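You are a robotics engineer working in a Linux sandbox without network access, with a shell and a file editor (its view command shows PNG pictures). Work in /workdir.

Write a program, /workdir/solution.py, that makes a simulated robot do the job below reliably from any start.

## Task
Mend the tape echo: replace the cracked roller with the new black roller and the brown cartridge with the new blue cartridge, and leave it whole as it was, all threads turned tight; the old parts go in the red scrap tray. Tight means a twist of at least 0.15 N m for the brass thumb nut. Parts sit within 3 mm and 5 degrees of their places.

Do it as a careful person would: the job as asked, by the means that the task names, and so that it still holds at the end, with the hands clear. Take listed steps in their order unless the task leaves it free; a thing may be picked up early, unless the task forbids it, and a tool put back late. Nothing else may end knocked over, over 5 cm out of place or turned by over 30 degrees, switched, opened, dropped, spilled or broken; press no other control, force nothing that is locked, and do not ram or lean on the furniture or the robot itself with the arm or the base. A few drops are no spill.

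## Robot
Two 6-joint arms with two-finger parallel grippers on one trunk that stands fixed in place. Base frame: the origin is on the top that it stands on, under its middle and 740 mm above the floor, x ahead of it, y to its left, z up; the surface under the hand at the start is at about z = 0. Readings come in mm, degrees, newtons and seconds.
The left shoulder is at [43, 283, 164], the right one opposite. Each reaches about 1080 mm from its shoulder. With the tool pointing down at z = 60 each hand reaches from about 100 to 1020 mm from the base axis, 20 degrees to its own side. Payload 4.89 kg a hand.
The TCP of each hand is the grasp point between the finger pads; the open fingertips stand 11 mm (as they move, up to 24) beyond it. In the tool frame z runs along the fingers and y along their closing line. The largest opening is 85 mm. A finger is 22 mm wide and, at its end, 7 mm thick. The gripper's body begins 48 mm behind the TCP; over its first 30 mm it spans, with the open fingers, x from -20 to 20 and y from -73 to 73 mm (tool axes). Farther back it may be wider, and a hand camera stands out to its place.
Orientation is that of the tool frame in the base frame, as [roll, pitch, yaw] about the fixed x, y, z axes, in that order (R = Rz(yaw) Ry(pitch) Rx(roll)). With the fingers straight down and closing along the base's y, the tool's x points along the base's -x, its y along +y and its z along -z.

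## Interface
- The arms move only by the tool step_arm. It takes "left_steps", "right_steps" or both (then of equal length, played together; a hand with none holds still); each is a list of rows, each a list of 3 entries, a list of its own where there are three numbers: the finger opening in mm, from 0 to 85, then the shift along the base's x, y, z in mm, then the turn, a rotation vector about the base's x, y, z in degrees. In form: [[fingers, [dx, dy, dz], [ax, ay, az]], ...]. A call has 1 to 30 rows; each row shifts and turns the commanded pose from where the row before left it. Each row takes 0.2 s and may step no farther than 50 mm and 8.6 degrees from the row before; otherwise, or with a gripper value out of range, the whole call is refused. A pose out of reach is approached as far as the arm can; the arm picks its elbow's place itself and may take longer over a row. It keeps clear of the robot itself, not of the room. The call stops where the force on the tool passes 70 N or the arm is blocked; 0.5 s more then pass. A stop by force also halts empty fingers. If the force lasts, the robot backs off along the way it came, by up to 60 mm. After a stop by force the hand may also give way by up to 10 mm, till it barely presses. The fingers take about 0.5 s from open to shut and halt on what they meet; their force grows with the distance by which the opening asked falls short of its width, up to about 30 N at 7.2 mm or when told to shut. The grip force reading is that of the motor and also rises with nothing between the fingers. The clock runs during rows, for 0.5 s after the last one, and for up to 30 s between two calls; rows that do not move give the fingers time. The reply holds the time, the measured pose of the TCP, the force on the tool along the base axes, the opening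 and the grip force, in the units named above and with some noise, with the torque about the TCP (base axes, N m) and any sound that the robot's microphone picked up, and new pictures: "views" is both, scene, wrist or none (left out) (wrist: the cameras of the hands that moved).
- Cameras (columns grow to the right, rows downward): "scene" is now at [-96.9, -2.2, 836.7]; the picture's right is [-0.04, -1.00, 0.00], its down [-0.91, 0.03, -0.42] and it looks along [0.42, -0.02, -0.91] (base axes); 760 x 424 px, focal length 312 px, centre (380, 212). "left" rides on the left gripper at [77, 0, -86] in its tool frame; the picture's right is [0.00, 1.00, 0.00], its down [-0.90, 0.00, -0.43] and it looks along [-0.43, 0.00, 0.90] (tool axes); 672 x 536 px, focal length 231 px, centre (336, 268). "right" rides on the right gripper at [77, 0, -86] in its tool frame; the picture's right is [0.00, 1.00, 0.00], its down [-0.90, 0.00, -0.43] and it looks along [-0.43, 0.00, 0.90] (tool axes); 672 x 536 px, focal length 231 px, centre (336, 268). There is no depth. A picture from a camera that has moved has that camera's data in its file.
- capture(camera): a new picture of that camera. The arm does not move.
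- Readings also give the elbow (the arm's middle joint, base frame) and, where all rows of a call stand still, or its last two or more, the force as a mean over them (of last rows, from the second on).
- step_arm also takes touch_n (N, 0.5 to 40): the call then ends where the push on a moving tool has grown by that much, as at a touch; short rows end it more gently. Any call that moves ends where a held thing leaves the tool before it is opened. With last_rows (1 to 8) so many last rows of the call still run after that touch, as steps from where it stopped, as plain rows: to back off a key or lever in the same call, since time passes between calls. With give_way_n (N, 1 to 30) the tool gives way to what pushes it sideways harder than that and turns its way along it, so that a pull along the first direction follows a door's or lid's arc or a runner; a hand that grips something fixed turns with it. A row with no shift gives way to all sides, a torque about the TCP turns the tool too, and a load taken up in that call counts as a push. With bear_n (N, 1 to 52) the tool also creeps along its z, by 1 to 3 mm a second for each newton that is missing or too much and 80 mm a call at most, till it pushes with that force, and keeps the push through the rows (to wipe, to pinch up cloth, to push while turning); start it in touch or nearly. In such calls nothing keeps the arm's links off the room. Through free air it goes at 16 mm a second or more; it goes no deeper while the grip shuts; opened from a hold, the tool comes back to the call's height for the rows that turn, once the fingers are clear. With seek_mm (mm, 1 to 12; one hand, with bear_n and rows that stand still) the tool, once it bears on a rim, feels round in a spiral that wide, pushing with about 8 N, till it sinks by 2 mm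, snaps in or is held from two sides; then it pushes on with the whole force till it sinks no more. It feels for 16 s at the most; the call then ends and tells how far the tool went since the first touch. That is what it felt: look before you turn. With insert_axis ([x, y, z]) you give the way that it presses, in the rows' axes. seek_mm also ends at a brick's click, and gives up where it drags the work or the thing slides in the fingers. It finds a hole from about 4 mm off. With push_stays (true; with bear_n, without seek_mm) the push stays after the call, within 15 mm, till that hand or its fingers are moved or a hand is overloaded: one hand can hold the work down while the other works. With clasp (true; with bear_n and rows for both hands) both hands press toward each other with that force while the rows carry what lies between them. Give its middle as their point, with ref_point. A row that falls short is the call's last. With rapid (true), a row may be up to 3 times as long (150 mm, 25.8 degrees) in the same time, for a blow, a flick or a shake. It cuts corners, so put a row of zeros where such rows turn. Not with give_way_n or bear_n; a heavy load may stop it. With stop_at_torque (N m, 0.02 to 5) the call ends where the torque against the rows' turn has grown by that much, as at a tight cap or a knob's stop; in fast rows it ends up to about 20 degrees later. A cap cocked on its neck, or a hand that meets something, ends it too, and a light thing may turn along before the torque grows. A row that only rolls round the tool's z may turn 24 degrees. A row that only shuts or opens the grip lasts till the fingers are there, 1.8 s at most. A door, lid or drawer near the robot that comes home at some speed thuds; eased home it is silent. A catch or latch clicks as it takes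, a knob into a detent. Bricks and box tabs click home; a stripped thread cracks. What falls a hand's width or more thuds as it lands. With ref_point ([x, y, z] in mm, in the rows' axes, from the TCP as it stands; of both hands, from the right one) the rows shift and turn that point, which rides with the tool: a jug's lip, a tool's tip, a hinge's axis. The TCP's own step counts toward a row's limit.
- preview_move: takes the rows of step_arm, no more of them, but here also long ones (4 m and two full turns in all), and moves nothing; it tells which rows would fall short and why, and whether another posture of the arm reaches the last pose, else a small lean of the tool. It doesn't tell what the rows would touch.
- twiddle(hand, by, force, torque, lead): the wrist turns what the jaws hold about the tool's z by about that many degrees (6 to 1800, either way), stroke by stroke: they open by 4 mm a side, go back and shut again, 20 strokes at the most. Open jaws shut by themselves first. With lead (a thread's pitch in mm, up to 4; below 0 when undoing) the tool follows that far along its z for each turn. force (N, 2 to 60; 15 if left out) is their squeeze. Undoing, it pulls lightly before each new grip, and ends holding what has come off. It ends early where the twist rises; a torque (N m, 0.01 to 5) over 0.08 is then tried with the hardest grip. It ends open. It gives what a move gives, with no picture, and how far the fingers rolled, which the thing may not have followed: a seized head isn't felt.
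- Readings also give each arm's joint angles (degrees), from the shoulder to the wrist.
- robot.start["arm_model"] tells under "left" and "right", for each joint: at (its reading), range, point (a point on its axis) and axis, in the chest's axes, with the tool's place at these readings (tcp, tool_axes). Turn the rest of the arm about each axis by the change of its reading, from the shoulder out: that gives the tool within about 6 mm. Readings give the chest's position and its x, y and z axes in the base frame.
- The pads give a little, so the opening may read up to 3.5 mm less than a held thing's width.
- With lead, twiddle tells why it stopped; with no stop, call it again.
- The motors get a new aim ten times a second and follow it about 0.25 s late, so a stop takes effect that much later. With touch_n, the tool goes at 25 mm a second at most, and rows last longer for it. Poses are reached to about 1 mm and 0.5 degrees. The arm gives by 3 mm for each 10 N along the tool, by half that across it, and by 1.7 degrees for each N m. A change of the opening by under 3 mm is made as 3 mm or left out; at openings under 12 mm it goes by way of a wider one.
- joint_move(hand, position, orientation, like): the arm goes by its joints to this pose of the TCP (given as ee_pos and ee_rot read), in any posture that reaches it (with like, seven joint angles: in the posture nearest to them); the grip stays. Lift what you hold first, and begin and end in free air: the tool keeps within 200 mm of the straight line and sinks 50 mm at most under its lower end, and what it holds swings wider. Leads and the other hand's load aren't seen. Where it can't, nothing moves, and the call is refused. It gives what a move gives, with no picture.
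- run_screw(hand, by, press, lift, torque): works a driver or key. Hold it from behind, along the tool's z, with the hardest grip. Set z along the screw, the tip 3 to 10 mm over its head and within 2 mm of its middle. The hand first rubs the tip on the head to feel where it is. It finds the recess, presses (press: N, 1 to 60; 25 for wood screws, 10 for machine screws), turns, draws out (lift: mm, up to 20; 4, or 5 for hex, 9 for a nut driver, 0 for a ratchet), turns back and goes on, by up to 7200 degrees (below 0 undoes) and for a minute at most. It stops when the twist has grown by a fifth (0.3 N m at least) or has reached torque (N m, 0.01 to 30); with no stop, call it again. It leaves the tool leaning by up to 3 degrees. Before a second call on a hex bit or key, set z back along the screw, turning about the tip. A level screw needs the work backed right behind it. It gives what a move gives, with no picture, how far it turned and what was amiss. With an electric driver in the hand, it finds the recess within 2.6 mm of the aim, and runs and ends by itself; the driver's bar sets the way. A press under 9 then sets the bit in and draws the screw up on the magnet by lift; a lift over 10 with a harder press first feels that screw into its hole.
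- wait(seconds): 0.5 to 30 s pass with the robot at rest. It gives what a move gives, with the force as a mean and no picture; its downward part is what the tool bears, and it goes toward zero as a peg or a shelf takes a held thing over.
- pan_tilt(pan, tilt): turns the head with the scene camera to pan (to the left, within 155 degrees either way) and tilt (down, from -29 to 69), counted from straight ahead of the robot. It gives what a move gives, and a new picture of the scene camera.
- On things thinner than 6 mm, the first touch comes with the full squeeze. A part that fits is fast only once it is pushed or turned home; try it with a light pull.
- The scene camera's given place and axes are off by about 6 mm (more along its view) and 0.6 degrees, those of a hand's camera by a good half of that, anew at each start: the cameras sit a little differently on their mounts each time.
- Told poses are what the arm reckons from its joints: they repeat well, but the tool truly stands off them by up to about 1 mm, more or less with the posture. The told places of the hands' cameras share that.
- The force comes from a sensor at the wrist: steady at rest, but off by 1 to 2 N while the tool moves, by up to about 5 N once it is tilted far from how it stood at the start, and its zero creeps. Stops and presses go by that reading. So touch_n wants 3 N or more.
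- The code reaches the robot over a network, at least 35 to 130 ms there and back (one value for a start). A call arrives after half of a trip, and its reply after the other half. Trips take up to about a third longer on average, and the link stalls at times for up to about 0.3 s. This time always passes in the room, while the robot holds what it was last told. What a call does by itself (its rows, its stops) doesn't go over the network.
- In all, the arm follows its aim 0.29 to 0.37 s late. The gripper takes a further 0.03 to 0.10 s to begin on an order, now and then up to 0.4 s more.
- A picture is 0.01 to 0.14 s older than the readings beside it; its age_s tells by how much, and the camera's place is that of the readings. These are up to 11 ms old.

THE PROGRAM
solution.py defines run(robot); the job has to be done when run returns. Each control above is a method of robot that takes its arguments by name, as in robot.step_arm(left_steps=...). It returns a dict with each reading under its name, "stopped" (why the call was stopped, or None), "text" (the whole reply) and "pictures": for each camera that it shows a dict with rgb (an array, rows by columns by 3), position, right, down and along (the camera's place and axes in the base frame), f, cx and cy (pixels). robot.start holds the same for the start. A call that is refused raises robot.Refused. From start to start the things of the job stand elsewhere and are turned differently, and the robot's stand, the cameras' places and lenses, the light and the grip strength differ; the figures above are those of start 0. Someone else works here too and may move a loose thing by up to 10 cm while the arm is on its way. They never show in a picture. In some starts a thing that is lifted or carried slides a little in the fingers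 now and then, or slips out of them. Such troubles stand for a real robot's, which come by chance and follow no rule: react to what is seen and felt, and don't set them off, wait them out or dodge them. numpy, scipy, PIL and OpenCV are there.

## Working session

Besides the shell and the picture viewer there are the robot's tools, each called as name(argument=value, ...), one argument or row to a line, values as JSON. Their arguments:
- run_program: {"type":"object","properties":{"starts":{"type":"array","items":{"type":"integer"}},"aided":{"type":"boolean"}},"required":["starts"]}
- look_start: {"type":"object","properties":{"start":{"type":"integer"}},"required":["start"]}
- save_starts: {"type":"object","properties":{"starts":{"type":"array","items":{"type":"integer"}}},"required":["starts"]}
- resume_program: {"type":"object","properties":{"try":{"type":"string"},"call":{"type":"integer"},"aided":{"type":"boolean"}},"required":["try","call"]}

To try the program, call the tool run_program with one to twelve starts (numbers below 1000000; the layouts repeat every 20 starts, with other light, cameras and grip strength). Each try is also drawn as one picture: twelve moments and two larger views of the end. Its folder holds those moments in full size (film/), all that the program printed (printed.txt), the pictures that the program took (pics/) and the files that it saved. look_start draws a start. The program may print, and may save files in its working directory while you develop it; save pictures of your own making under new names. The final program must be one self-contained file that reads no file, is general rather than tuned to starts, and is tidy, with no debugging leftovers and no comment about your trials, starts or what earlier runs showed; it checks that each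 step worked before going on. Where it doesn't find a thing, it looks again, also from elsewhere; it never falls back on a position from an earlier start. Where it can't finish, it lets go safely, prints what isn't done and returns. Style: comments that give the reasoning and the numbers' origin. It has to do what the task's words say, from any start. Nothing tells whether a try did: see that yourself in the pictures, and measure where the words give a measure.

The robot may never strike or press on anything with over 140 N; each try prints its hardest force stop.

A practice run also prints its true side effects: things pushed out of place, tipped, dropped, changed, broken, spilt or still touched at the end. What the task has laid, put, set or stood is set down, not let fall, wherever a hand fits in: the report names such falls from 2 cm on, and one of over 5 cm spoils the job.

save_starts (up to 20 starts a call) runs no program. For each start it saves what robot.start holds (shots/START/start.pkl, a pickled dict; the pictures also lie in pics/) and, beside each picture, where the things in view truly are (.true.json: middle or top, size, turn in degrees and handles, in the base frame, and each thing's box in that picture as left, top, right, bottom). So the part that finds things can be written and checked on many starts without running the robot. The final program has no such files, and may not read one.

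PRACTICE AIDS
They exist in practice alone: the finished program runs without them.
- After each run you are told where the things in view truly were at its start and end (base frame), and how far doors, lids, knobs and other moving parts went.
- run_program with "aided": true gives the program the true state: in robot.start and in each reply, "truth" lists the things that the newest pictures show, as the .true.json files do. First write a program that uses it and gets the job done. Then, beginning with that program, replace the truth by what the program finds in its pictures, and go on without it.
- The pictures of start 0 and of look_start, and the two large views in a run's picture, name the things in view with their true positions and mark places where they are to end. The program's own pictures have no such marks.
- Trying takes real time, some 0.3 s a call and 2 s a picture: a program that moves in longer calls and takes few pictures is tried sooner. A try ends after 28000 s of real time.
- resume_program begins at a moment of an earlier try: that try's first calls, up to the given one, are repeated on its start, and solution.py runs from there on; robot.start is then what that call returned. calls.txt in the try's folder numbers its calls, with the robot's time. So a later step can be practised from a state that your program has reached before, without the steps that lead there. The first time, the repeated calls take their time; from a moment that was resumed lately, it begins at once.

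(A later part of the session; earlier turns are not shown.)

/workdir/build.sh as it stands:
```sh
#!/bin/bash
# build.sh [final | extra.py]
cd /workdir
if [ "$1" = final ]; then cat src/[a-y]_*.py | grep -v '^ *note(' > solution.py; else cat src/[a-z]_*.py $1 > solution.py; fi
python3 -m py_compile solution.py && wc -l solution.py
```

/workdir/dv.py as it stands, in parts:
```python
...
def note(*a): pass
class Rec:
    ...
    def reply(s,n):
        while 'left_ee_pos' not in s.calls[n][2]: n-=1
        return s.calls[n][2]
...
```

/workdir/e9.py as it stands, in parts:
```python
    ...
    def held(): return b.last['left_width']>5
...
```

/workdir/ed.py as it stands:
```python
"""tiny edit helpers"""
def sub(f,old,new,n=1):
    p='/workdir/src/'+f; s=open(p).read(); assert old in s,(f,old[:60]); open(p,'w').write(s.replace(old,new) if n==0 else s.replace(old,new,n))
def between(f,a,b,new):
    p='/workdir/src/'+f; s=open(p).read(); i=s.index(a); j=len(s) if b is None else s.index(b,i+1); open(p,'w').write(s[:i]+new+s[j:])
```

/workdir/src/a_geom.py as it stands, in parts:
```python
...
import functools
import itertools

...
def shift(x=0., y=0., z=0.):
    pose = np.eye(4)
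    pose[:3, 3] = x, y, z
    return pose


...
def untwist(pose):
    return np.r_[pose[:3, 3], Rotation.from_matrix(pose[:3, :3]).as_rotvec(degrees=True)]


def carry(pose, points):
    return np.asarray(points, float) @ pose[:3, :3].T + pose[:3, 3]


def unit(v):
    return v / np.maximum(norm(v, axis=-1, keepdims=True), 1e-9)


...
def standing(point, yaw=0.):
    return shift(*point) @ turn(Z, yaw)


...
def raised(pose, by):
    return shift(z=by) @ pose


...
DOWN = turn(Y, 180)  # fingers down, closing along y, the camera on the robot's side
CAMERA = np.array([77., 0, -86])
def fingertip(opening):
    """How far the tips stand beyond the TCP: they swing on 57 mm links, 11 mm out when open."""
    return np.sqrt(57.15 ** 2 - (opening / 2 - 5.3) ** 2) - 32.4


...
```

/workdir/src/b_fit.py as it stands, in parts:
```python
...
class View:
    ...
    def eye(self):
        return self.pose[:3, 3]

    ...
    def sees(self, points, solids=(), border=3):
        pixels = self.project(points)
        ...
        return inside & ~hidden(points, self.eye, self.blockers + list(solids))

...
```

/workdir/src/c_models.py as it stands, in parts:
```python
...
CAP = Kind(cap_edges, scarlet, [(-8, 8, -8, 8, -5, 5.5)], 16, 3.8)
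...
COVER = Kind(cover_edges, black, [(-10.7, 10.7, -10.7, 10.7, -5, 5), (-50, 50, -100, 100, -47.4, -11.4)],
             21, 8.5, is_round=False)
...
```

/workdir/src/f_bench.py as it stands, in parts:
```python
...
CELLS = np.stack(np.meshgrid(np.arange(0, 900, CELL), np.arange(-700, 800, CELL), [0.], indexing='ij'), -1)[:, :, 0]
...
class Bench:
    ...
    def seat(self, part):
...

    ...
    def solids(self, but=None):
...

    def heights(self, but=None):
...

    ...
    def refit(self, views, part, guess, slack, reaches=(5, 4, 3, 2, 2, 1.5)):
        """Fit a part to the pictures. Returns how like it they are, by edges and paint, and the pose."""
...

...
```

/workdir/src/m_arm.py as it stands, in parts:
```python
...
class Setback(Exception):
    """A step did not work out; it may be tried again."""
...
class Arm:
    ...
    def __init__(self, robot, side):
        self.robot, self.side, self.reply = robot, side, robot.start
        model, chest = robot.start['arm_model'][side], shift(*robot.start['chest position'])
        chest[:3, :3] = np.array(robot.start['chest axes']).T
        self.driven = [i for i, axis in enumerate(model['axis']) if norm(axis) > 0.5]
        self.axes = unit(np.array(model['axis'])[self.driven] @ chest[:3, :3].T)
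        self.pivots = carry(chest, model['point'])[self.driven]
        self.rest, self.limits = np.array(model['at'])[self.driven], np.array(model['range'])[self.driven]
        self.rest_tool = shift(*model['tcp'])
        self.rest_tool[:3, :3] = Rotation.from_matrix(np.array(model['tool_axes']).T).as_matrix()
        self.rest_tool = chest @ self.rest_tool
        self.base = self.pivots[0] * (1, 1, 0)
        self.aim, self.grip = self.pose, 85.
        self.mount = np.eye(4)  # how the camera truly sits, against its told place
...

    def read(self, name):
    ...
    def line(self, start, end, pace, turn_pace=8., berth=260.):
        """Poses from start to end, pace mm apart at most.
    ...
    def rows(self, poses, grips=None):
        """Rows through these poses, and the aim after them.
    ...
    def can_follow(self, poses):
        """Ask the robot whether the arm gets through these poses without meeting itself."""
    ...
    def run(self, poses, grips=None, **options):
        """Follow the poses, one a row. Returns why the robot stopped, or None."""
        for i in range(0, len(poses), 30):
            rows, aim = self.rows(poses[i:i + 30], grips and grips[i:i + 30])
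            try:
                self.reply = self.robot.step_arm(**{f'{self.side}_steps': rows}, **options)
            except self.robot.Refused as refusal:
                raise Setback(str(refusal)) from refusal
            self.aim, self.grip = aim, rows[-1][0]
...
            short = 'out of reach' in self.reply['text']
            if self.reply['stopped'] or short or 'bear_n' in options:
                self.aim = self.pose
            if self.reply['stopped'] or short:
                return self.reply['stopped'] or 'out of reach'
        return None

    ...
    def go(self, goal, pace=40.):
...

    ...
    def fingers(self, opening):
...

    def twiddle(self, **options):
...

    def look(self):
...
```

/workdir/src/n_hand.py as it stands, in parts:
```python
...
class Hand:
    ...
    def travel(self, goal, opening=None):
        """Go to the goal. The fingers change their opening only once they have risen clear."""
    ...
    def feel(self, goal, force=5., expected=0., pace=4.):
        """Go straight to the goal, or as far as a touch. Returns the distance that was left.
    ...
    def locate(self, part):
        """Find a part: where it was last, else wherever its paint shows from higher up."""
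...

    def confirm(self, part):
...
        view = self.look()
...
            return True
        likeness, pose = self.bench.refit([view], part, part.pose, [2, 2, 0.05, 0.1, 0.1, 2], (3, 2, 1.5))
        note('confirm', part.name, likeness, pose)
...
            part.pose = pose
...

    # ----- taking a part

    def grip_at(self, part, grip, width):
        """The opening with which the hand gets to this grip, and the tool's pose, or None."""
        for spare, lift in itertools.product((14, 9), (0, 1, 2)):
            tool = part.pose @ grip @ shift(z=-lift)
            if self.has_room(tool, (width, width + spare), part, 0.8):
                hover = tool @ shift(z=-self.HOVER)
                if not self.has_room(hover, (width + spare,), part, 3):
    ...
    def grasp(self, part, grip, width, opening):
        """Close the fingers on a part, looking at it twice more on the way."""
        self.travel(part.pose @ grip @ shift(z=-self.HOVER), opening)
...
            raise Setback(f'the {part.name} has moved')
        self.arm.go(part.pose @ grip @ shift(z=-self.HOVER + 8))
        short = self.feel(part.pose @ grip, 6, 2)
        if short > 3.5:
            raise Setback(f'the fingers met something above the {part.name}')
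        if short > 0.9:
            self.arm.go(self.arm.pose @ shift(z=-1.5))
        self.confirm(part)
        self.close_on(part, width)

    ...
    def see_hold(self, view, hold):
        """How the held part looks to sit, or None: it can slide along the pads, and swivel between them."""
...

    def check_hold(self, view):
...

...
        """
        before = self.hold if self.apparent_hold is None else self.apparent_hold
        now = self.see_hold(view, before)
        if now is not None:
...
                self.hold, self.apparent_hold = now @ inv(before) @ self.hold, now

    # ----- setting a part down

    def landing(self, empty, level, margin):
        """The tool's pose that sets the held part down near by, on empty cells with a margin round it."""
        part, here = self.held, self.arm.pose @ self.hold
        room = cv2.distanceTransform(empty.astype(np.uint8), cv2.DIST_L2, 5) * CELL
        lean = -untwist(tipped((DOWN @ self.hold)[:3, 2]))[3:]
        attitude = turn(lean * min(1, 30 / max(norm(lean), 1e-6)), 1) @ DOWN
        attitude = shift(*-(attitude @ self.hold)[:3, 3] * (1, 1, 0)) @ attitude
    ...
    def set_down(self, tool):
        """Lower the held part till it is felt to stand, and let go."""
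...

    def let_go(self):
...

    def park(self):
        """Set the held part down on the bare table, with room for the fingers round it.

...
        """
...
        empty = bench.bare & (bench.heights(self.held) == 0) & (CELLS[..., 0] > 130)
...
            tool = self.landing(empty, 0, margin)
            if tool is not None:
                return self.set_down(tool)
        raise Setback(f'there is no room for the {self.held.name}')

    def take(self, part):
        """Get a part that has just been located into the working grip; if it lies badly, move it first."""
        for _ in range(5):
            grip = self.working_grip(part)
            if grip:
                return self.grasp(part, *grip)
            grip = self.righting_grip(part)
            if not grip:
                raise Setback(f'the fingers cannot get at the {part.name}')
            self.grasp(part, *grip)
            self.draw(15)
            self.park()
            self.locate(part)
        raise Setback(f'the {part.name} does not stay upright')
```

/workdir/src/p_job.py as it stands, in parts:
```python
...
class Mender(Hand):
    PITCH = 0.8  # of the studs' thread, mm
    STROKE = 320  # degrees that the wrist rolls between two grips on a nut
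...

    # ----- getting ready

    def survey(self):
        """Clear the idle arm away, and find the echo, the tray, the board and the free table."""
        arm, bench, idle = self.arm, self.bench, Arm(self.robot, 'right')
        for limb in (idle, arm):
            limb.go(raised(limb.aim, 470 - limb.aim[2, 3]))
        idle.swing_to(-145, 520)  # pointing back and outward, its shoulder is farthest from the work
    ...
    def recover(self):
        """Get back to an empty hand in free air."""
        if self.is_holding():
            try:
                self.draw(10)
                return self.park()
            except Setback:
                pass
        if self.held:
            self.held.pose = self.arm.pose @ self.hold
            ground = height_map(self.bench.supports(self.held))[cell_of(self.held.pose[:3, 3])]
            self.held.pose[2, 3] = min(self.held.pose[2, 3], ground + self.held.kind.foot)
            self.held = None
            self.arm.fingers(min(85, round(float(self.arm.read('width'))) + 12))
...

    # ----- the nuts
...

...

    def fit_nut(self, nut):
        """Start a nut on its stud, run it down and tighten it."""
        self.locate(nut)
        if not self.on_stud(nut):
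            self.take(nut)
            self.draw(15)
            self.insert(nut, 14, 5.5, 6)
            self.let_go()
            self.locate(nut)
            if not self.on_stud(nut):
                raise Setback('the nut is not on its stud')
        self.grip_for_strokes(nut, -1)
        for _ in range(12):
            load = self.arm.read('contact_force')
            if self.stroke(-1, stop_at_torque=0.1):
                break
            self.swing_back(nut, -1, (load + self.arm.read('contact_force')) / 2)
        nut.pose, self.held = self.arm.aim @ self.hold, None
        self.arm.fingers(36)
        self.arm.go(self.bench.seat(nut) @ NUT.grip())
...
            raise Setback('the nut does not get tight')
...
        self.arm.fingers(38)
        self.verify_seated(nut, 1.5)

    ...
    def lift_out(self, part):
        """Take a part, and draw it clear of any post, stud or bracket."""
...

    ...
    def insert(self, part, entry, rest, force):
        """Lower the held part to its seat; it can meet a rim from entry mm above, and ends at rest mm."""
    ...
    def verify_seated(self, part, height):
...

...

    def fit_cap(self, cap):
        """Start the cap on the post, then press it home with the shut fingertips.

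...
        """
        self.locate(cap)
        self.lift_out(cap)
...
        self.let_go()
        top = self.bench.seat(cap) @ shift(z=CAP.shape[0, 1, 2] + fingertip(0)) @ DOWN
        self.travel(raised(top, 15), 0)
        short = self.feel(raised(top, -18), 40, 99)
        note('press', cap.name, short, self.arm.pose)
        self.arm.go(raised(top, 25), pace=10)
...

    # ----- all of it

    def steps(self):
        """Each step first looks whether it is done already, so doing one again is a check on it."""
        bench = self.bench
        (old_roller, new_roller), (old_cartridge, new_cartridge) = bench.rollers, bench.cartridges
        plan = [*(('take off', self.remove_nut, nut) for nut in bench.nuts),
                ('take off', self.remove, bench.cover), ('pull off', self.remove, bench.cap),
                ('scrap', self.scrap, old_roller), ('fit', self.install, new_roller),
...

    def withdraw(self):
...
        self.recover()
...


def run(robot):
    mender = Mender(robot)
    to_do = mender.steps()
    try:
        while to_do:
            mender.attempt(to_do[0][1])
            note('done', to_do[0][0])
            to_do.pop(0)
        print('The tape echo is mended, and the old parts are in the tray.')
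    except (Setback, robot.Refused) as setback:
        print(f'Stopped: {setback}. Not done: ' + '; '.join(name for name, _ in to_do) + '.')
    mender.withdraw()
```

```bash
cd /workdir; cat > /tmp/e.py <<'E'
import sys; sys.path.insert(0,'/workdir')
from ed import *
# sounds
sub('m_arm.py',"        self.mount = np.eye(4)  # how the camera truly sits, against its told place\n",
"        self.mount = np.eye(4)  # how the camera truly sits, against its told place\n        self.heard = ''  # all sounds so far\n")
sub('m_arm.py',"            self.aim, self.grip = aim, rows[-1][0]\n",
"            self.aim, self.grip = aim, rows[-1][0]\n            self.heard += ''.join(line for line in self.reply['text'].splitlines() if line.startswith('heard'))\n")
# hold
between('n_hand.py','    def check_hold(self, view):','    # ----- setting a part down','''    def check_hold(self, view):
        """Correct the hold if it has clearly changed since the grasp.

        One picture is good to about 1 mm across its line of sight, and tells little along it.
        """
        before = self.hold if self.apparent_hold is None else self.apparent_hold
        now = self.see_hold(view, before)
        if now is not None:
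            slide = norm(np.cross((now - before)[:3, 3], unit(CAMERA)))
            swivel = np.radians(norm(untwist(inv(before) @ now)[3:])) * self.held.kind.shape[:, 1, 0].max()
            if max(slide, swivel) > 1.1:
                self.hold, self.apparent_hold = now @ inv(before) @ self.hold, now

''')
between('n_hand.py','    def confirm(self, part):','    # ----- taking a part','''    def confirm(self, part):
        """Refine a part's place from one more picture. Returns False if it should show there and does not."""
        view = self.look()
        if view.sees(carry(part.pose, part.kind.points), self.bench.solids(part)).mean() < 0.5:
            return True
        likeness, pose = self.bench.refit([view], part, part.pose, [2, 2, 0.05, 0.1, 0.1, 2], (3, 2, 1.5))
        note('confirm', part.name, likeness, pose)
        if likeness > 0.5:
            part.pose = pose
        return likeness > 0.4

''')
sub('n_hand.py','''        self.confirm(part)
        self.arm.go(part.pose @ grip @ shift(z=-self.HOVER + 8))''','''        if not self.confirm(part):
            raise Setback(f'the {part.name} has moved')
        self.arm.go(part.pose @ grip @ shift(z=-self.HOVER + 8))''')
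between('n_hand.py','    def park(self):','    def take(','''    def park(self):
        """Set the held part down on the bare table, with room for the fingers round it.

        It goes neither close to an arm's base, nor so far out that the arm could not rise over it.
        """
        bench, radius = self.bench, self.arm.radius(CELLS)
        empty = bench.bare & (bench.heights(self.held) == 0) & (CELLS[..., 0] > 130)
        empty &= (radius > 225) & (radius < 790) & (norm(CELLS - self.arm.base * (1, -1, 1), axis=2) > 225)
        for margin in (14, 6) if self.held.kind is COVER else (28, 16):
            tool = self.landing(empty, 0, margin)
            if tool is not None:
                return self.set_down(tool)
        raise Setback(f'there is no room for the {self.held.name}')

''')
# tightening
sub('p_job.py',"    TIGHT = 0.25  # N m: well over the 0.15 asked for, well under what would hurt the thread\n",
"    TIGHT = 0.22  # N m that must be felt: the 0.15 asked for, and the noise of the wrist's sensor\n    SNUG = 0.35  # N m to aim at, since a thread comes undone with less twist than went into it\n")
between('p_job.py',"        for _ in range(3):\n            stopped = self.arm.twiddle","        self.arm.fingers(38)\n        self.verify",'''        if not any(self.tighten(200, self.TIGHT) for _ in range(3)):
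            raise Setback('the nut does not get tight')
        self.tighten(40, self.SNUG)  # weak fingers slip before that, which does no harm
''')
sub('p_job.py','''    def fit_nut(self, nut):''','''    def tighten(self, degrees, torque):
        return 'rose to the torque asked' in self.arm.twiddle(by=degrees, force=30, torque=torque, lead=self.PITCH)

    def fit_nut(self, nut):''')
between('p_job.py','    def fit_cap(self, cap):','    # ----- all of it','''    def fit_cap(self, cap):
        """Start the cap on the post, then press it home with the shut fingertips.

        It stands only 1 mm higher before it snaps in, so the sound has to tell.
        """
        self.locate(cap)
        self.lift_out(cap)
        self.arm.heard = ''
        self.insert(cap, 8, 1.5, 8)
        self.let_go()
        top = self.bench.seat(cap) @ shift(z=CAP.shape[0, 1, 2] + fingertip(0)) @ DOWN
        self.travel(raised(top, 15), 0)
        short = self.feel(raised(top, -18), 40, 99)
        note('press', cap.name, short, self.arm.pose)
        self.arm.go(raised(top, 25), pace=10)
        if 'snap' not in self.arm.heard and 'click' not in self.arm.heard:
            raise Setback('the cap did not click')
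        self.verify_seated(cap, 2)

''')
between('p_job.py','    def withdraw(self):','def run(robot)','''    def withdraw(self):
        """Leave the hand empty, and high above the work."""
        self.recover()
        with contextlib.suppress(Setback):
            self.travel(standing(self.HIGH[1][:3]) @ DOWN, 85)


''')
sub('a_geom.py',"import functools\n","import contextlib\nimport functools\n")
sub('p_job.py','''        self.arm.run(self.arm.line(self.arm.aim, self.arm.aim @ shift(z=-30), 10))
''','''        back = self.arm.line(self.arm.aim, self.arm.aim @ shift(z=-30), 10)
        if self.arm.can_follow(back):
            self.arm.run(back)
''')
E
python3 /tmp/e.py; ./build.sh; cut -c1-200 v/all.txt | head -24
```

```text
1811 solution.py
== 0 [512.0, 228.9, 379.2] [180.0, 0.0, 179.9] [541.6, -144.7, 317.6] [179.9, 0.0, 179.9] [-2.1, 65.0] [-96.9  -2.2 836.7] 312.4 231.0 231.0 [0.0, 0.0, 164.1] [60.0, 420.0, 0.0] [60.0, -420.0, 0.0]
    board [347, 288, 4] -97.0 | cartridge [300, 354, 17] -74.0 t11| echo [259, 18, 65] -96.0 | leaflet [580, 30, 133] -90.0 | napkin [582, 412, 18]  | roller [379, 260, 15] -101.0 | t-shirt [566, -347
== 1 [557.2, 66.5, 385.3] [180.0, 0.0, 180.0] [576.8, -444.1, 322.0] [180.0, 0.1, -180.0] [-4.3, 64.5] [-96.2  -4.8 837.3] 337.1 231.0 231.0 [-0.0, -0.2, 163.9] [60.0, 420.0, 0.0] [60.0, -420.0, 0.0]
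    cartridge [316, 256, 18] -9.0 | echo [268, -62, 65] -102.0 | leaflet [530, -70, 133] -90.0 | napkin [532, 312, 18]  | roller [335, 162, 15] 32.0 | t-shirt [516, -447, 34]  
== 2 [492.9, 268.1, 391.7] [-180.0, 0.0, 180.0] [547.5, -280.9, 393.7] [-180.0, 0.0, 179.9] [-11.2, 63.3] [-95.8 -12.6 838.6] 296.1 231.0 231.0 [-0.2, 0.1, 164.0] [60.0, 420.0, 0.0] [60.0, -420.0, 0.0
    board [403, 280, 4] -93.0 | cartridge [453, 232, 18] -48.0 t12| echo [253, 31, 65] -100.0 | leaflet [631, 32, 133] -90.0 | napkin [632, 412, 18]  | roller [367, 203, 13] 81.0 t39| t-shirt [616, -3
== 3 [501.9, 250.8, 370.0] [-180.0, -0.1, -180.0] [574.2, -260.0, 373.1] [-179.9, 0.0, 179.9] [-17.4, 56.3] [-89.5 -22.2 847.1] 304.7 231.0 231.0 [0.1, 0.1, 163.8] [60.0, 420.0, 0.0] [60.0, -420.0, 0.
    board [351, 285, 4] -86.0 | cartridge [322, 325, 18] -105.0 | echo [286, 31, 65] -93.0 | leaflet [585, 51, 133] -90.0 | napkin [582, 412, 18]  | roller [402, 259, 15] 96.0 | t-shirt [566, -347, 34
== 4 [531.7, 177.5, 358.8] [-179.9, 0.0, 179.9] [528.0, -311.5, 333.5] [-180.0, 0.0, -180.0] [6.8, 67.6] [-100.8    7.1  833.9] 323.1 231.0 231.0 [-0.0, -0.1, 163.8] [60.0, 420.0, 0.0] [60.0, -420.0, 
    board [345, 232, 4] -87.0 | cartridge [331, 314, 17] -102.0 t13| echo [208, -31, 65] -79.0 | leaflet [580, -20, 133] -90.0 | napkin [582, 362, 18]  | roller [331, 163, 15] -176.0 | t-shirt [566, -
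== 5 [465.4, 94.1, 370.0] [-180.0, 0.0, 179.9] [589.5, -508.3, 338.0] [180.0, 0.0, 179.9] [-16.0, 65.9] [-100.4  -17.   835.8] 253.0 231.0 231.0 [-0.0, 0.2, 164.0] [60.0, 420.0, 0.0] [60.0, -420.0, 0.
    board [432, 185, 4] -96.0 | cartridge [252, 256, 10] -20.0 | echo [235, -68, 65] -98.0 | leaflet [633, -68, 133] -92.0 | napkin [632, 312, 18]  | roller [444, 103, 12] 172.0 t32| t-shirt [616, -44
== 6 [388.6, -17.3, 362.4] [-180.0, 0.1, 179.9] [506.9, -391.2, 320.2] [-179.9, 0.0, 179.9] [-9.7, 62.2] [-94.2 -11.3 839.8] 331.1 231.0 231.0 [-0.1, -0.1, 164.2] [60.0, 420.0, 0.0] [60.0, -420.0, 0.0
    board [331, 187, 4] -93.0 | cartridge [350, 256, 18] 15.0 | echo [184, -76, 65] -97.0 | leaflet [533, -65, 133] -90.0 | roller [276, 169, 13] 20.0 t42| t-shirt [516, -447, 34]  | tray [307, -326, 
== 7 [546.9, 125.1, 354.3] [-179.9, 0.0, -180.0] [567.7, -373.2, 313.9] [-179.8, 0.0, 180.0] [-11.7, 63.5] [-96.3 -13.2 838.3] 329.3 231.0 231.0 [0.1, -0.0, 163.9] [60.0, 420.0, 0.0] [60.0, -420.0, 0.
    board [415, 186, 4] -93.0 | cartridge [422, 255, 18] -59.0 | echo [266, -68, 65] -95.0 | leaflet [630, -77, 133] -90.0 | napkin [632, 312, 18]  | roller [366, 185, 15] -91.0 | t-shirt [616, -447, 
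== 8 [466.0, 90.0, 369.9] [179.9, -0.1, 179.9] [558.6, -380.5, 318.0] [-179.9, 0.1, -180.0] [-7.0, 63.4] [-95.3  -7.9 838.5] 327.3 231.0 231.0 [-0.2, -0.2, 164.1] [60.0, 420.0, 0.0] [60.0, -420.0, 0.0
    board [400, 180, 4] -90.0 | cartridge [443, 242, 18] 14.0 | echo [225, -59, 65] -99.0 | leaflet [631, -75, 133] -92.0 | napkin [632, 312, 18]  | roller [364, 161, 15] 144.0 | t-shirt [616, -447, 3
== 9 [473.6, 34.6, 390.5] [180.0, 0.0, 180.0] [591.8, -389.8, 359.9] [-179.9, 0.1, 179.8] [-5.2, 59.8] [-90.4  -6.3 842.8] 306.6 231.0 231.0 [-0.3, -0.3, 164.0] [60.0, 420.0, 0.0] [60.0, -420.0, 0.0]
    board [370, 177, 4] -96.0 | cartridge [393, 232, 18] 169.0 | echo [242, -60, 65] -88.0 | leaflet [633, -78, 133] -91.0 | roller [408, 124, 15] -78.0 | t-shirt [616, -447, 34]  | tray [380, -320, 1
== 10 [560.8, 20.5, 325.2] [180.0, 0.0, -180.0] [485.7, -497.4, 351.6] [179.9, 0.0, 179.9] [-5.4, 60.7] [-91.4  -6.5 841.4] 330.5 231.0 231.0 [-0.1, -0.1, 164.1] [60.0, 420.0, 0.0] [60.0, -420.0, 0.0]
    board [296, 183, 4] -81.0 | cartridge [312, 245, 18] 133.0 | echo [178, -78, 65] -82.0 | leaflet [530, -70, 133] -90.0 | napkin [532, 312, 18]  | roller [272, 168, 15] 73.0 | t-shirt [516, -447, 3
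== 11 [462.8, 316.9, 420.5] [-180.0, 0.0, 180.0] [456.8, -129.3, 414.7] [180.0, 0.0, 179.9] [2.7, 64.8] [-96.7   3.1 836.9] 283.2 231.0 231.0 [0.1, -0.1, 164.2] [60.0, 420.0, 0.0] [60.0, -420.0, 0.0]
    board [309, 290, 4] -86.0 | cartridge [260, 340, 18] 73.0 | echo [178, 37, 65] -78.0 | leaflet [530, 0, 133] -88.0 | napkin [532, 412, 18]  | roller [355, 310, 15] -171.0 | t-shirt [516, -347, 34]
```

run_program(
  starts=[104,105,106,107,108,110,111,112,113,114,116,117],
  aided=true,
)

```text
start 104: the program ran to its end; ended at 1056 s after 709 calls; force stops 0; side effects: none; picture: runs/031_start104/film.png
truly, at the start (base frame, mm): green tape echo middle [208.0, -31.0, 65.0], turned -79.0 degrees; new black roller middle [331.0, 163.0, 15.0], turned -176.0 degrees; blue cartridge middle [331.0, 314.0, 17.0], turned -102.0 degrees; cream head cover middle [235.0, -26.0, 107.0], turned -79.0 degrees; brass thumb nut middle [219.0, 58.0, 122.0], turned -79.0 degrees; brass thumb nut middle [251.0, -109.0, 122.0], turned -79.0 degrees; scrap tray top [331.0, -275.0, 4.0], turned -90.0 degrees; tape echo leaflet middle [580.0, -20.0, 133.0], turned -90.0 degrees; green t-shirt middle [566.0, -397.0, 34.0], its own corners (two of the hem, then the upper outer ends) [[497.0, -397.0, 2.0], [554.0, -397.0, 1.0], [595.0, -491.0, 1.0], [507.0, -315.0, 5.0]], the middle of its top edge [657.0, -402.0, 2.0], 21% lying open; napkin middle [582.0, 362.0, 18.0], its own corners [[606.0, 471.0, 1.0], [562.0, 389.0, 2.0], [546.0, 230.0, 1.0], [634.0, 339.0, 1.0]], 26% lying open; spares board middle [345.0, 232.0, 4.0], turned -87.0 degrees; red scrap tray middle [331.0, -275.0, 13.0], turned -90.0 degrees
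truly, at the end (base frame, mm): green tape echo middle [207.0, -31.0, 65.0], turned -79.0 degrees; cream head cover middle [234.0, -25.0, 107.0], turned -79.0 degrees; brass thumb nut middle [219.0, 58.0, 122.0], turned -123.0 degrees; brass thumb nut middle [251.0, -109.0, 122.0], turned -135.0 degrees; cracked roller middle [312.0, -233.0, 11.0], turned -74.0 degrees; brown cartridge middle [320.0, -284.0, 14.0], turned -90.0 degrees; scrap tray top [331.0, -276.0, 4.0], turned -90.0 degrees
Trying again: stopped in row 5 (left hand): the held thing left the tool; the commanded pose is now the measured one.
Trying again: the right thumb nut has moved.
The tape echo is mended, and the old parts are in the tray.

start 105: the program ran to its end; ended at 957 s after 613 calls; force stops 0; side effects: none; picture: runs/031_start105/film.png
truly, at the start (base frame, mm): green tape echo middle [235.0, -68.0, 65.0], turned -98.0 degrees; new black roller middle [444.0, 103.0, 12.0], turned 172.0 degrees; blue cartridge middle [252.0, 256.0, 10.0], turned -20.0 degrees; cream head cover middle [263.0, -71.0, 107.0], turned -98.0 degrees; brass thumb nut middle [275.0, 13.0, 122.0], turned -98.0 degrees; brass thumb nut middle [251.0, -156.0, 122.0], turned -98.0 degrees; scrap tray top [362.0, -306.0, 4.0], turned -92.0 degrees; green t-shirt middle [616.0, -447.0, 34.0], its own corners (two of the hem, then the upper outer ends) [[547.0, -447.0, 2.0], [604.0, -447.0, 1.0], [644.0, -541.0, 1.0], [557.0, -365.0, 5.0]], the middle of its top edge [707.0, -453.0, 2.0], 21% lying open; tape echo leaflet middle [633.0, -68.0, 133.0], turned -92.0 degrees; spares board middle [432.0, 185.0, 4.0], turned -96.0 degrees
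truly, at the end (base frame, mm): green tape echo middle [235.0, -68.0, 65.0], turned -98.0 degrees; cream head cover middle [263.0, -71.0, 107.0], turned -98.0 degrees; brass thumb nut middle [274.0, 13.0, 122.0], turned -167.0 degrees; brass thumb nut middle [251.0, -156.0, 122.0], turned 178.0 degrees; cracked roller middle [337.0, -268.0, 11.0], turned -75.0 degrees; brown cartridge middle [353.0, -324.0, 14.0], turned -90.0 degrees; scrap tray top [362.0, -306.0, 4.0], turned -92.0 degrees
The tape echo is mended, and the old parts are in the tray.

start 106: the program ran to its end; ended at 1013 s after 639 calls; force stops 0; side effects: none; picture: runs/031_start106/film.png
truly, at the start (base frame, mm): green tape echo middle [184.0, -76.0, 65.0], turned -97.0 degrees; new black roller middle [275.0, 169.0, 13.0], turned 20.0 degrees; blue cartridge middle [350.0, 256.0, 18.0], turned 15.0 degrees; cream head cover middle [212.0, -79.0, 107.0], turned -97.0 degrees; brass thumb nut middle [222.0, 5.0, 122.0], turned -97.0 degrees; brass thumb nut middle [202.0, -163.0, 122.0], turned -97.0 degrees; scrap tray top [307.0, -325.0, 4.0], turned -78.0 degrees; green t-shirt middle [516.0, -447.0, 34.0], its own corners (two of the hem, then the upper outer ends) [[447.0, -447.0, 2.0], [504.0, -447.0, 1.0], [545.0, -541.0, 1.0], [457.0, -365.0, 5.0]], the middle of its top edge [607.0, -452.0, 2.0], 21% lying open; tape echo leaflet middle [533.0, -65.0, 133.0], turned -90.0 degrees; red scrap tray middle [307.0, -325.0, 13.0], turned -78.0 degrees
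truly, at the end (base frame, mm): green tape echo middle [184.0, -75.0, 65.0], turned -97.0 degrees; cream head cover middle [212.0, -78.0, 107.0], turned -97.0 degrees; brass thumb nut middle [222.0, 6.0, 122.0], turned 172.0 degrees; brass thumb nut middle [202.0, -163.0, 122.0], turned 169.0 degrees; cracked roller middle [287.0, -292.0, 11.0], turned -90.0 degrees; brown cartridge middle [318.0, -340.0, 14.0], turned -75.0 degrees; scrap tray top [307.0, -326.0, 4.0], turned -78.0 degrees
The tape echo is mended, and the old parts are in the tray.

start 107: the program ran to its end; ended at 850 s after 551 calls; force stops 0; side effects: none; picture: runs/031_start107/film.png
truly, at the start (base frame, mm): green tape echo middle [266.0, -68.0, 65.0], turned -95.0 degrees; new black roller middle [366.0, 185.0, 15.0], turned -91.0 degrees; blue cartridge middle [422.0, 255.0, 18.0], turned -59.0 degrees; cream head cover middle [294.0, -70.0, 107.0], turned -95.0 degrees; brass thumb nut middle [302.0, 14.0, 122.0], turned -95.0 degrees; brass thumb nut middle [287.0, -155.0, 122.0], turned -95.0 degrees; scrap tray top [400.0, -330.0, 4.0], turned -79.0 degrees; green t-shirt middle [616.0, -447.0, 34.0], its own corners (two of the hem, then the upper outer ends) [[547.0, -447.0, 2.0], [604.0, -447.0, 1.0], [645.0, -541.0, 1.0], [557.0, -365.0, 5.0]], the middle of its top edge [707.0, -452.0, 2.0], 21% lying open; tape echo leaflet middle [630.0, -77.0, 133.0], turned -90.0 degrees; red scrap tray middle [400.0, -330.0, 13.0], turned -79.0 degrees; spares board middle [415.0, 186.0, 4.0], turned -93.0 degrees; napkin middle [632.0, 312.0, 18.0], its own corners [[656.0, 421.0, 1.0], [612.0, 339.0, 2.0], [596.0, 180.0, 1.0], [684.0, 289.0, 1.0]],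 26% lying open
truly, at the end (base frame, mm): green tape echo middle [266.0, -68.0, 65.0], turned -95.0 degrees; cream head cover middle [294.0, -71.0, 107.0], turned -95.0 degrees; brass thumb nut middle [301.0, 14.0, 122.0], turned -160.0 degrees; brass thumb nut middle [287.0, -155.0, 122.0], turned 175.0 degrees; cracked roller middle [370.0, -300.0, 11.0], turned -90.0 degrees; brown cartridge middle [401.0, -356.0, 14.0], turned -90.0 degrees; scrap tray top [400.0, -330.0, 4.0], turned -79.0 degrees
The tape echo is mended, and the old parts are in the tray.

start 108: the program ran to its end; ended at 220 s after 115 calls; force stops 0; side effects: none; picture: runs/031_start108/film.png
truly, at the start (base frame, mm): green tape echo middle [225.0, -59.0, 65.0], turned -99.0 degrees; new black roller middle [364.0, 161.0, 15.0], turned 144.0 degrees; blue cartridge middle [443.0, 242.0, 18.0], turned 14.0 degrees; cream head cover middle [252.0, -63.0, 107.0], turned -99.0 degrees; brass thumb nut middle [265.0, 21.0, 122.0], turned -99.0 degrees; brass thumb nut middle [240.0, -147.0, 122.0], turned -99.0 degrees; scrap tray top [400.0, -321.0, 4.0], turned -112.0 degrees; green t-shirt middle [616.0, -447.0, 34.0], its own corners (two of the hem, then the upper outer ends) [[547.0, -447.0, 2.0], [604.0, -447.0, 1.0], [644.0, -541.0, 1.0], [557.0, -365.0, 5.0]], the middle of its top edge [707.0, -453.0, 2.0], 21% lying open; red scrap tray middle [400.0, -321.0, 13.0], turned -112.0 degrees; tape echo leaflet middle [631.0, -75.0, 133.0], turned -92.0 degrees; spares board middle [400.0, 180.0, 4.0], turned -90.0 degrees
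truly, at the end (base frame, mm): green tape echo middle [225.0, -59.0, 65.0], turned -99.0 degrees; new black roller middle [364.0, 161.0, 15.0], turned 144.0 degrees; blue cartridge middle [443.0, 242.0, 18.0], turned 14.0 degrees; cream head cover middle [252.0, -63.0, 107.0], turned -99.0 degrees; brass thumb nut middle [265.0, 21.0, 122.0], turned -99.0 degrees; brass thumb nut middle [240.0, -147.0, 122.0], turned -99.0 degrees; scrap tray top [400.0, -321.0, 4.0], turned -112.0 degrees
Trying again: the tape echo does not match its pictures.
Trying again: the tape echo does not match its pictures.
Trying again: the tape echo does not match its pictures.
Trying again: out of reach.
Trying again: out of reach.
Trying again: out of reach.
Trying again: out of reach.
Stopped: too many setbacks. Not done: find the things; take off the left thumb nut; take off the right thumb nut; take off the cover; pull off the red cap; scrap the cracked roller; fit the new roller; click on the red cap; scrap the brown cartridge; fit the blue cartridge; put on the cover; tighten the left thumb nut; tighten the right thumb nut; check on the cracked roller; check on the brown cartridge.

start 110: the program ran to its end; ended at 870 s after 569 calls; force stops 0; side effects: none; picture: runs/031_start110/film.png
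truly, at the start (base frame, mm): green tape echo middle [178.0, -78.0, 65.0], turned -82.0 degrees; new black roller middle [272.0, 168.0, 15.0], turned 73.0 degrees; blue cartridge middle [312.0, 245.0, 18.0], turned 133.0 degrees; cream head cover middle [206.0, -74.0, 107.0], turned -82.0 degrees; brass thumb nut middle [194.0, 10.0, 122.0], turned -82.0 degrees; brass thumb nut middle [217.0, -158.0, 122.0], turned -82.0 degrees; scrap tray top [326.0, -326.0, 4.0], turned -102.0 degrees; tape echo leaflet middle [530.0, -70.0, 133.0], turned -90.0 degrees; green t-shirt middle [516.0, -447.0, 34.0], its own corners (two of the hem, then the upper outer ends) [[447.0, -447.0, 2.0], [504.0, -447.0, 1.0], [544.0, -541.0, 1.0], [457.0, -365.0, 5.0]], the middle of its top edge [607.0, -453.0, 2.0], 21% lying open; spares board middle [296.0, 183.0, 4.0], turned -81.0 degrees; napkin middle [532.0, 312.0, 18.0], its own corners [[556.0, 421.0, 1.0], [512.0, 339.0, 2.0], [496.0, 180.0, 1.0], [584.0, 289.0, 1.0]], 26% lying open
truly, at the end (base frame, mm): green tape echo middle [178.0, -78.0, 65.0], turned -82.0 degrees; cream head cover middle [205.0, -74.0, 107.0], turned -82.0 degrees; brass thumb nut middle [194.0, 10.0, 122.0], turned -40.0 degrees; brass thumb nut middle [217.0, -158.0, 122.0], turned -130.0 degrees; cracked roller middle [297.0, -285.0, 11.0], turned -74.0 degrees; brown cartridge middle [320.0, -332.0, 14.0], turned -90.0 degrees; scrap tray top [326.0, -326.0, 4.0], turned -102.0 degrees
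Trying again: stopped in row 4 (left hand): the held thing left the tool; the commanded pose is now the measured one.
The tape echo is mended, and the old parts are in the tray.

start 111: the program ran to its end; ended at 883 s after 587 calls; force stops 0; side effects: none; picture: runs/031_start111/film.png
truly, at the start (base frame, mm): green tape echo middle [178.0, 37.0, 65.0], turned -78.0 degrees; new black roller middle [355.0, 310.0, 15.0], turned -171.0 degrees; blue cartridge middle [260.0, 340.0, 18.0], turned 73.0 degrees; cream head cover middle [205.0, 43.0, 107.0], turned -78.0 degrees; brass thumb nut middle [187.0, 126.0, 122.0], turned -78.0 degrees; brass thumb nut middle [223.0, -40.0, 122.0], turned -78.0 degrees; scrap tray top [294.0, -219.0, 4.0], turned -96.0 degrees; napkin middle [532.0, 412.0, 18.0], its own corners [[556.0, 521.0, 1.0], [512.0, 439.0, 2.0], [496.0, 280.0, 1.0], [584.0, 389.0, 1.0]], 26% lying open; tape echo leaflet middle [530.0, 1.0, 133.0], turned -88.0 degrees; green t-shirt middle [516.0, -347.0, 34.0], its own corners (two of the hem, then the upper outer ends) [[447.0, -347.0, 2.0], [504.0, -347.0, 1.0], [545.0, -441.0, 1.0], [457.0, -265.0, 5.0]], the middle of its top edge [607.0, -352.0, 2.0], 21% lying open; red scrap tray middle [294.0, -219.0, 13.0], turned -96.0 degrees
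truly, at the end (base frame, mm): green tape echo middle [178.0, 37.0, 65.0], turned -78.0 degrees; cream head cover middle [205.0, 42.0, 107.0], turned -78.0 degrees; brass thumb nut middle [187.0, 126.0, 122.0], turned -110.0 degrees; brass thumb nut middle [223.0, -40.0, 122.0], turned -121.0 degrees; cracked roller middle [272.0, -180.0, 11.0], turned -74.0 degrees; brown cartridge middle [297.0, -228.0, 14.0], turned -90.0 degrees; scrap tray top [294.0, -219.0, 4.0], turned -96.0 degrees; tape echo leaflet middle [530.0, 1.0, 133.0], turned -88.0 degrees
The tape echo is mended, and the old parts are in the tray.

start 112: the program ran to its end; ended at 996 s after 620 calls; force stops 0; side effects: none; picture: runs/031_start112/film.png
truly, at the start (base frame, mm): green tape echo middle [189.0, 36.0, 65.0], turned -77.0 degrees; new black roller middle [215.0, 283.0, 15.0], turned 73.0 degrees; blue cartridge middle [243.0, 353.0, 16.0], turned 75.0 degrees; cream head cover middle [216.0, 42.0, 107.0], turned -77.0 degrees; brass thumb nut middle [197.0, 125.0, 122.0], turned -77.0 degrees; brass thumb nut middle [235.0, -41.0, 122.0], turned -77.0 degrees; scrap tray top [226.0, -229.0, 4.0], turned -108.0 degrees; tape echo leaflet middle [430.0, 30.0, 133.0], turned -90.0 degrees; napkin middle [432.0, 412.0, 18.0], its own corners [[456.0, 521.0, 1.0], [412.0, 439.0, 2.0], [396.0, 280.0, 1.0], [484.0, 389.0, 1.0]], 26% lying open; green t-shirt middle [416.0, -347.0, 34.0], its own corners (two of the hem, then the upper outer ends) [[347.0, -347.0, 2.0], [404.0, -347.0, 1.0], [445.0, -441.0, 1.0], [357.0, -265.0, 5.0]], the middle of its top edge [507.0, -352.0, 2.0], 21% lying open
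truly, at the end (base frame, mm): green tape echo middle [189.0, 36.0, 65.0], turned -77.0 degrees; cream head cover middle [216.0, 41.0, 107.0], turned -77.0 degrees; brass thumb nut middle [197.0, 125.0, 122.0], turned -84.0 degrees; brass thumb nut middle [235.0, -41.0, 122.0], turned -138.0 degrees; cracked roller middle [209.0, -188.0, 11.0], turned -74.0 degrees; brown cartridge middle [225.0, -237.0, 14.0], turned -90.0 degrees; scrap tray top [226.0, -229.0, 4.0], turned -108.0 degrees; tape echo leaflet middle [430.0, 30.0, 133.0], turned -90.0 degrees
The tape echo is mended, and the old parts are in the tray.

start 113: the program ran to its end; ended at 1018 s after 671 calls; force stops 0; side effects: none; picture: runs/031_start113/film.png
truly, at the start (base frame, mm): green tape echo middle [199.0, -3.0, 65.0], turned -87.0 degrees; new black roller middle [254.0, 168.0, 15.0], turned -36.0 degrees; blue cartridge middle [356.0, 171.0, 17.0], turned 103.0 degrees; cream head cover middle [227.0, -1.0, 107.0], turned -87.0 degrees; brass thumb nut middle [223.0, 84.0, 122.0], turned -87.0 degrees; brass thumb nut middle [231.0, -86.0, 122.0], turned -87.0 degrees; scrap tray top [343.0, -252.0, 4.0], turned -87.0 degrees; tape echo leaflet middle [536.0, -46.0, 133.0], turned -91.0 degrees; green t-shirt middle [516.0, -397.0, 34.0], its own corners (two of the hem, then the upper outer ends) [[447.0, -397.0, 2.0], [504.0, -397.0, 1.0], [544.0, -491.0, 1.0], [457.0, -315.0, 5.0]], the middle of its top edge [607.0, -403.0, 2.0], 21% lying open; red scrap tray middle [343.0, -252.0, 13.0], turned -87.0 degrees; spares board middle [300.0, 230.0, 4.0], turned -90.0 degrees
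truly, at the end (base frame, mm): green tape echo middle [199.0, -2.0, 65.0], turned -87.0 degrees; cream head cover middle [227.0, 0.0, 107.0], turned -87.0 degrees; brass thumb nut middle [223.0, 84.0, 122.0], turned -42.0 degrees; brass thumb nut middle [231.0, -86.0, 122.0], turned -179.0 degrees; cracked roller middle [321.0, -220.0, 11.0], turned -73.0 degrees; brown cartridge middle [353.0, -268.0, 14.0], turned -90.0 degrees; scrap tray top [343.0, -253.0, 4.0], turned -87.0 degrees
Trying again: something is in the way of the brown cartridge.
The tape echo is mended, and the old parts are in the tray.

start 114: the program ran to its end; ended at 891 s after 582 calls; force stops 0; side effects: none; picture: runs/031_start114/film.png
truly, at the start (base frame, mm): green tape echo middle [249.0, -13.0, 65.0], turned -95.0 degrees; new black roller middle [250.0, 185.0, 15.0], turned -90.0 degrees; blue cartridge middle [202.0, 284.0, 18.0], turned 34.0 degrees; cream head cover middle [277.0, -15.0, 107.0], turned -95.0 degrees; brass thumb nut middle [285.0, 69.0, 122.0], turned -95.0 degrees; brass thumb nut middle [269.0, -100.0, 122.0], turned -95.0 degrees; scrap tray top [254.0, -271.0, 4.0], turned -92.0 degrees; tape echo leaflet middle [480.0, -20.0, 133.0], turned -90.0 degrees; green t-shirt middle [466.0, -397.0, 34.0], its own corners (two of the hem, then the upper outer ends) [[397.0, -397.0, 2.0], [454.0, -397.0, 1.0], [494.0, -491.0, 1.0], [407.0, -315.0, 5.0]], the middle of its top edge [557.0, -403.0, 2.0], 21% lying open; napkin middle [482.0, 362.0, 18.0], its own corners [[506.0, 471.0, 1.0], [462.0, 389.0, 2.0], [446.0, 230.0, 1.0], [534.0, 339.0, 1.0]], 26% lying open
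truly, at the end (base frame, mm): green tape echo middle [249.0, -13.0, 65.0], turned -95.0 degrees; cream head cover middle [277.0, -15.0, 107.0], turned -95.0 degrees; brass thumb nut middle [285.0, 70.0, 122.0], turned 169.0 degrees; brass thumb nut middle [269.0, -100.0, 122.0], turned 171.0 degrees; cracked roller middle [256.0, -234.0, 11.0], turned -74.0 degrees; brown cartridge middle [257.0, -285.0, 14.0], turned -90.0 degrees; scrap tray top [254.0, -271.0, 4.0], turned -92.0 degrees; tape echo leaflet middle [480.0, -20.0, 133.0], turned -90.0 degrees
The tape echo is mended, and the old parts are in the tray.

start 116: the program ran to its end; ended at 1055 s after 662 calls; force stops 0; side effects: none; picture: runs/031_start116/film.png
truly, at the start (base frame, mm): green tape echo middle [183.0, 46.0, 65.0], turned -87.0 degrees; new black roller middle [194.0, 260.0, 15.0], turned -3.0 degrees; blue cartridge middle [214.0, 355.0, 18.0], turned -16.0 degrees; cream head cover middle [211.0, 47.0, 107.0], turned -87.0 degrees; brass thumb nut middle [207.0, 132.0, 122.0], turned -87.0 degrees; brass thumb nut middle [215.0, -38.0, 122.0], turned -87.0 degrees; scrap tray top [222.0, -210.0, 4.0], turned -101.0 degrees; tape echo leaflet middle [435.0, 0.0, 133.0], turned -89.0 degrees; napkin middle [432.0, 412.0, 18.0], its own corners [[456.0, 521.0, 1.0], [412.0, 439.0, 2.0], [396.0, 280.0, 1.0], [484.0, 389.0, 1.0]], 26% lying open; green t-shirt middle [416.0, -347.0, 34.0], its own corners (two of the hem, then the upper outer ends) [[347.0, -347.0, 2.0], [404.0, -347.0, 1.0], [445.0, -441.0, 1.0], [357.0, -265.0, 5.0]], the middle of its top edge [507.0, -352.0, 2.0], 21% lying open
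truly, at the end (base frame, mm): green tape echo middle [183.0, 46.0, 65.0], turned -87.0 degrees; cream head cover middle [212.0, 47.0, 107.0], turned -87.0 degrees; brass thumb nut middle [207.0, 132.0, 122.0], turned -111.0 degrees; brass thumb nut middle [215.0, -38.0, 122.0], turned 178.0 degrees; cracked roller middle [208.0, -168.0, 11.0], turned -74.0 degrees; brown cartridge middle [216.0, -220.0, 14.0], turned -90.0 degrees; scrap tray top [222.0, -210.0, 4.0], turned -101.0 degrees; tape echo leaflet middle [435.0, 0.0, 133.0], turned -89.0 degrees
Trying again: it does not go in.
The tape echo is mended, and the old parts are in the tray.

start 117: the program ran to its end; ended at 946 s after 625 calls; force stops 0; side effects: none; picture: runs/031_start117/film.png
truly, at the start (base frame, mm): green tape echo middle [233.0, 85.0, 65.0], turned -84.0 degrees; new black roller middle [301.0, 282.0, 13.0], turned -121.0 degrees; blue cartridge middle [262.0, 357.0, 18.0], turned -102.0 degrees; cream head cover middle [261.0, 88.0, 107.0], turned -84.0 degrees; brass thumb nut middle [252.0, 173.0, 122.0], turned -84.0 degrees; brass thumb nut middle [269.0, 4.0, 122.0], turned -84.0 degrees; scrap tray top [264.0, -176.0, 4.0], turned -118.0 degrees; tape echo leaflet middle [482.0, 68.0, 133.0], turned -90.0 degrees; napkin middle [482.0, 462.0, 18.0], its own corners [[506.0, 571.0, 1.0], [462.0, 489.0, 2.0], [446.0, 330.0, 1.0], [534.0, 439.0, 1.0]], 26% lying open; green t-shirt middle [466.0, -297.0, 34.0], its own corners (two of the hem, then the upper outer ends) [[397.0, -297.0, 2.0], [454.0, -297.0, 1.0], [494.0, -391.0, 1.0], [407.0, -215.0, 5.0]], the middle of its top edge [557.0, -303.0, 2.0], 21% lying open
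truly, at the end (base frame, mm): green tape echo middle [233.0, 85.0, 65.0], turned -84.0 degrees; cream head cover middle [261.0, 89.0, 107.0], turned -84.0 degrees; brass thumb nut middle [252.0, 173.0, 122.0], turned -107.0 degrees; brass thumb nut middle [269.0, 4.0, 122.0], turned -174.0 degrees; cracked roller middle [248.0, -133.0, 11.0], turned -90.0 degrees; brown cartridge middle [256.0, -189.0, 14.0], turned -90.0 degrees; scrap tray top [264.0, -176.0, 4.0], turned -118.0 degrees; tape echo leaflet middle [482.0, 68.0, 133.0], turned -90.0 degrees
Trying again: stopped in row 6 (left hand): the held thing left the tool; the commanded pose is now the measured one.
The tape echo is mended, and the old parts are in the tray.
```

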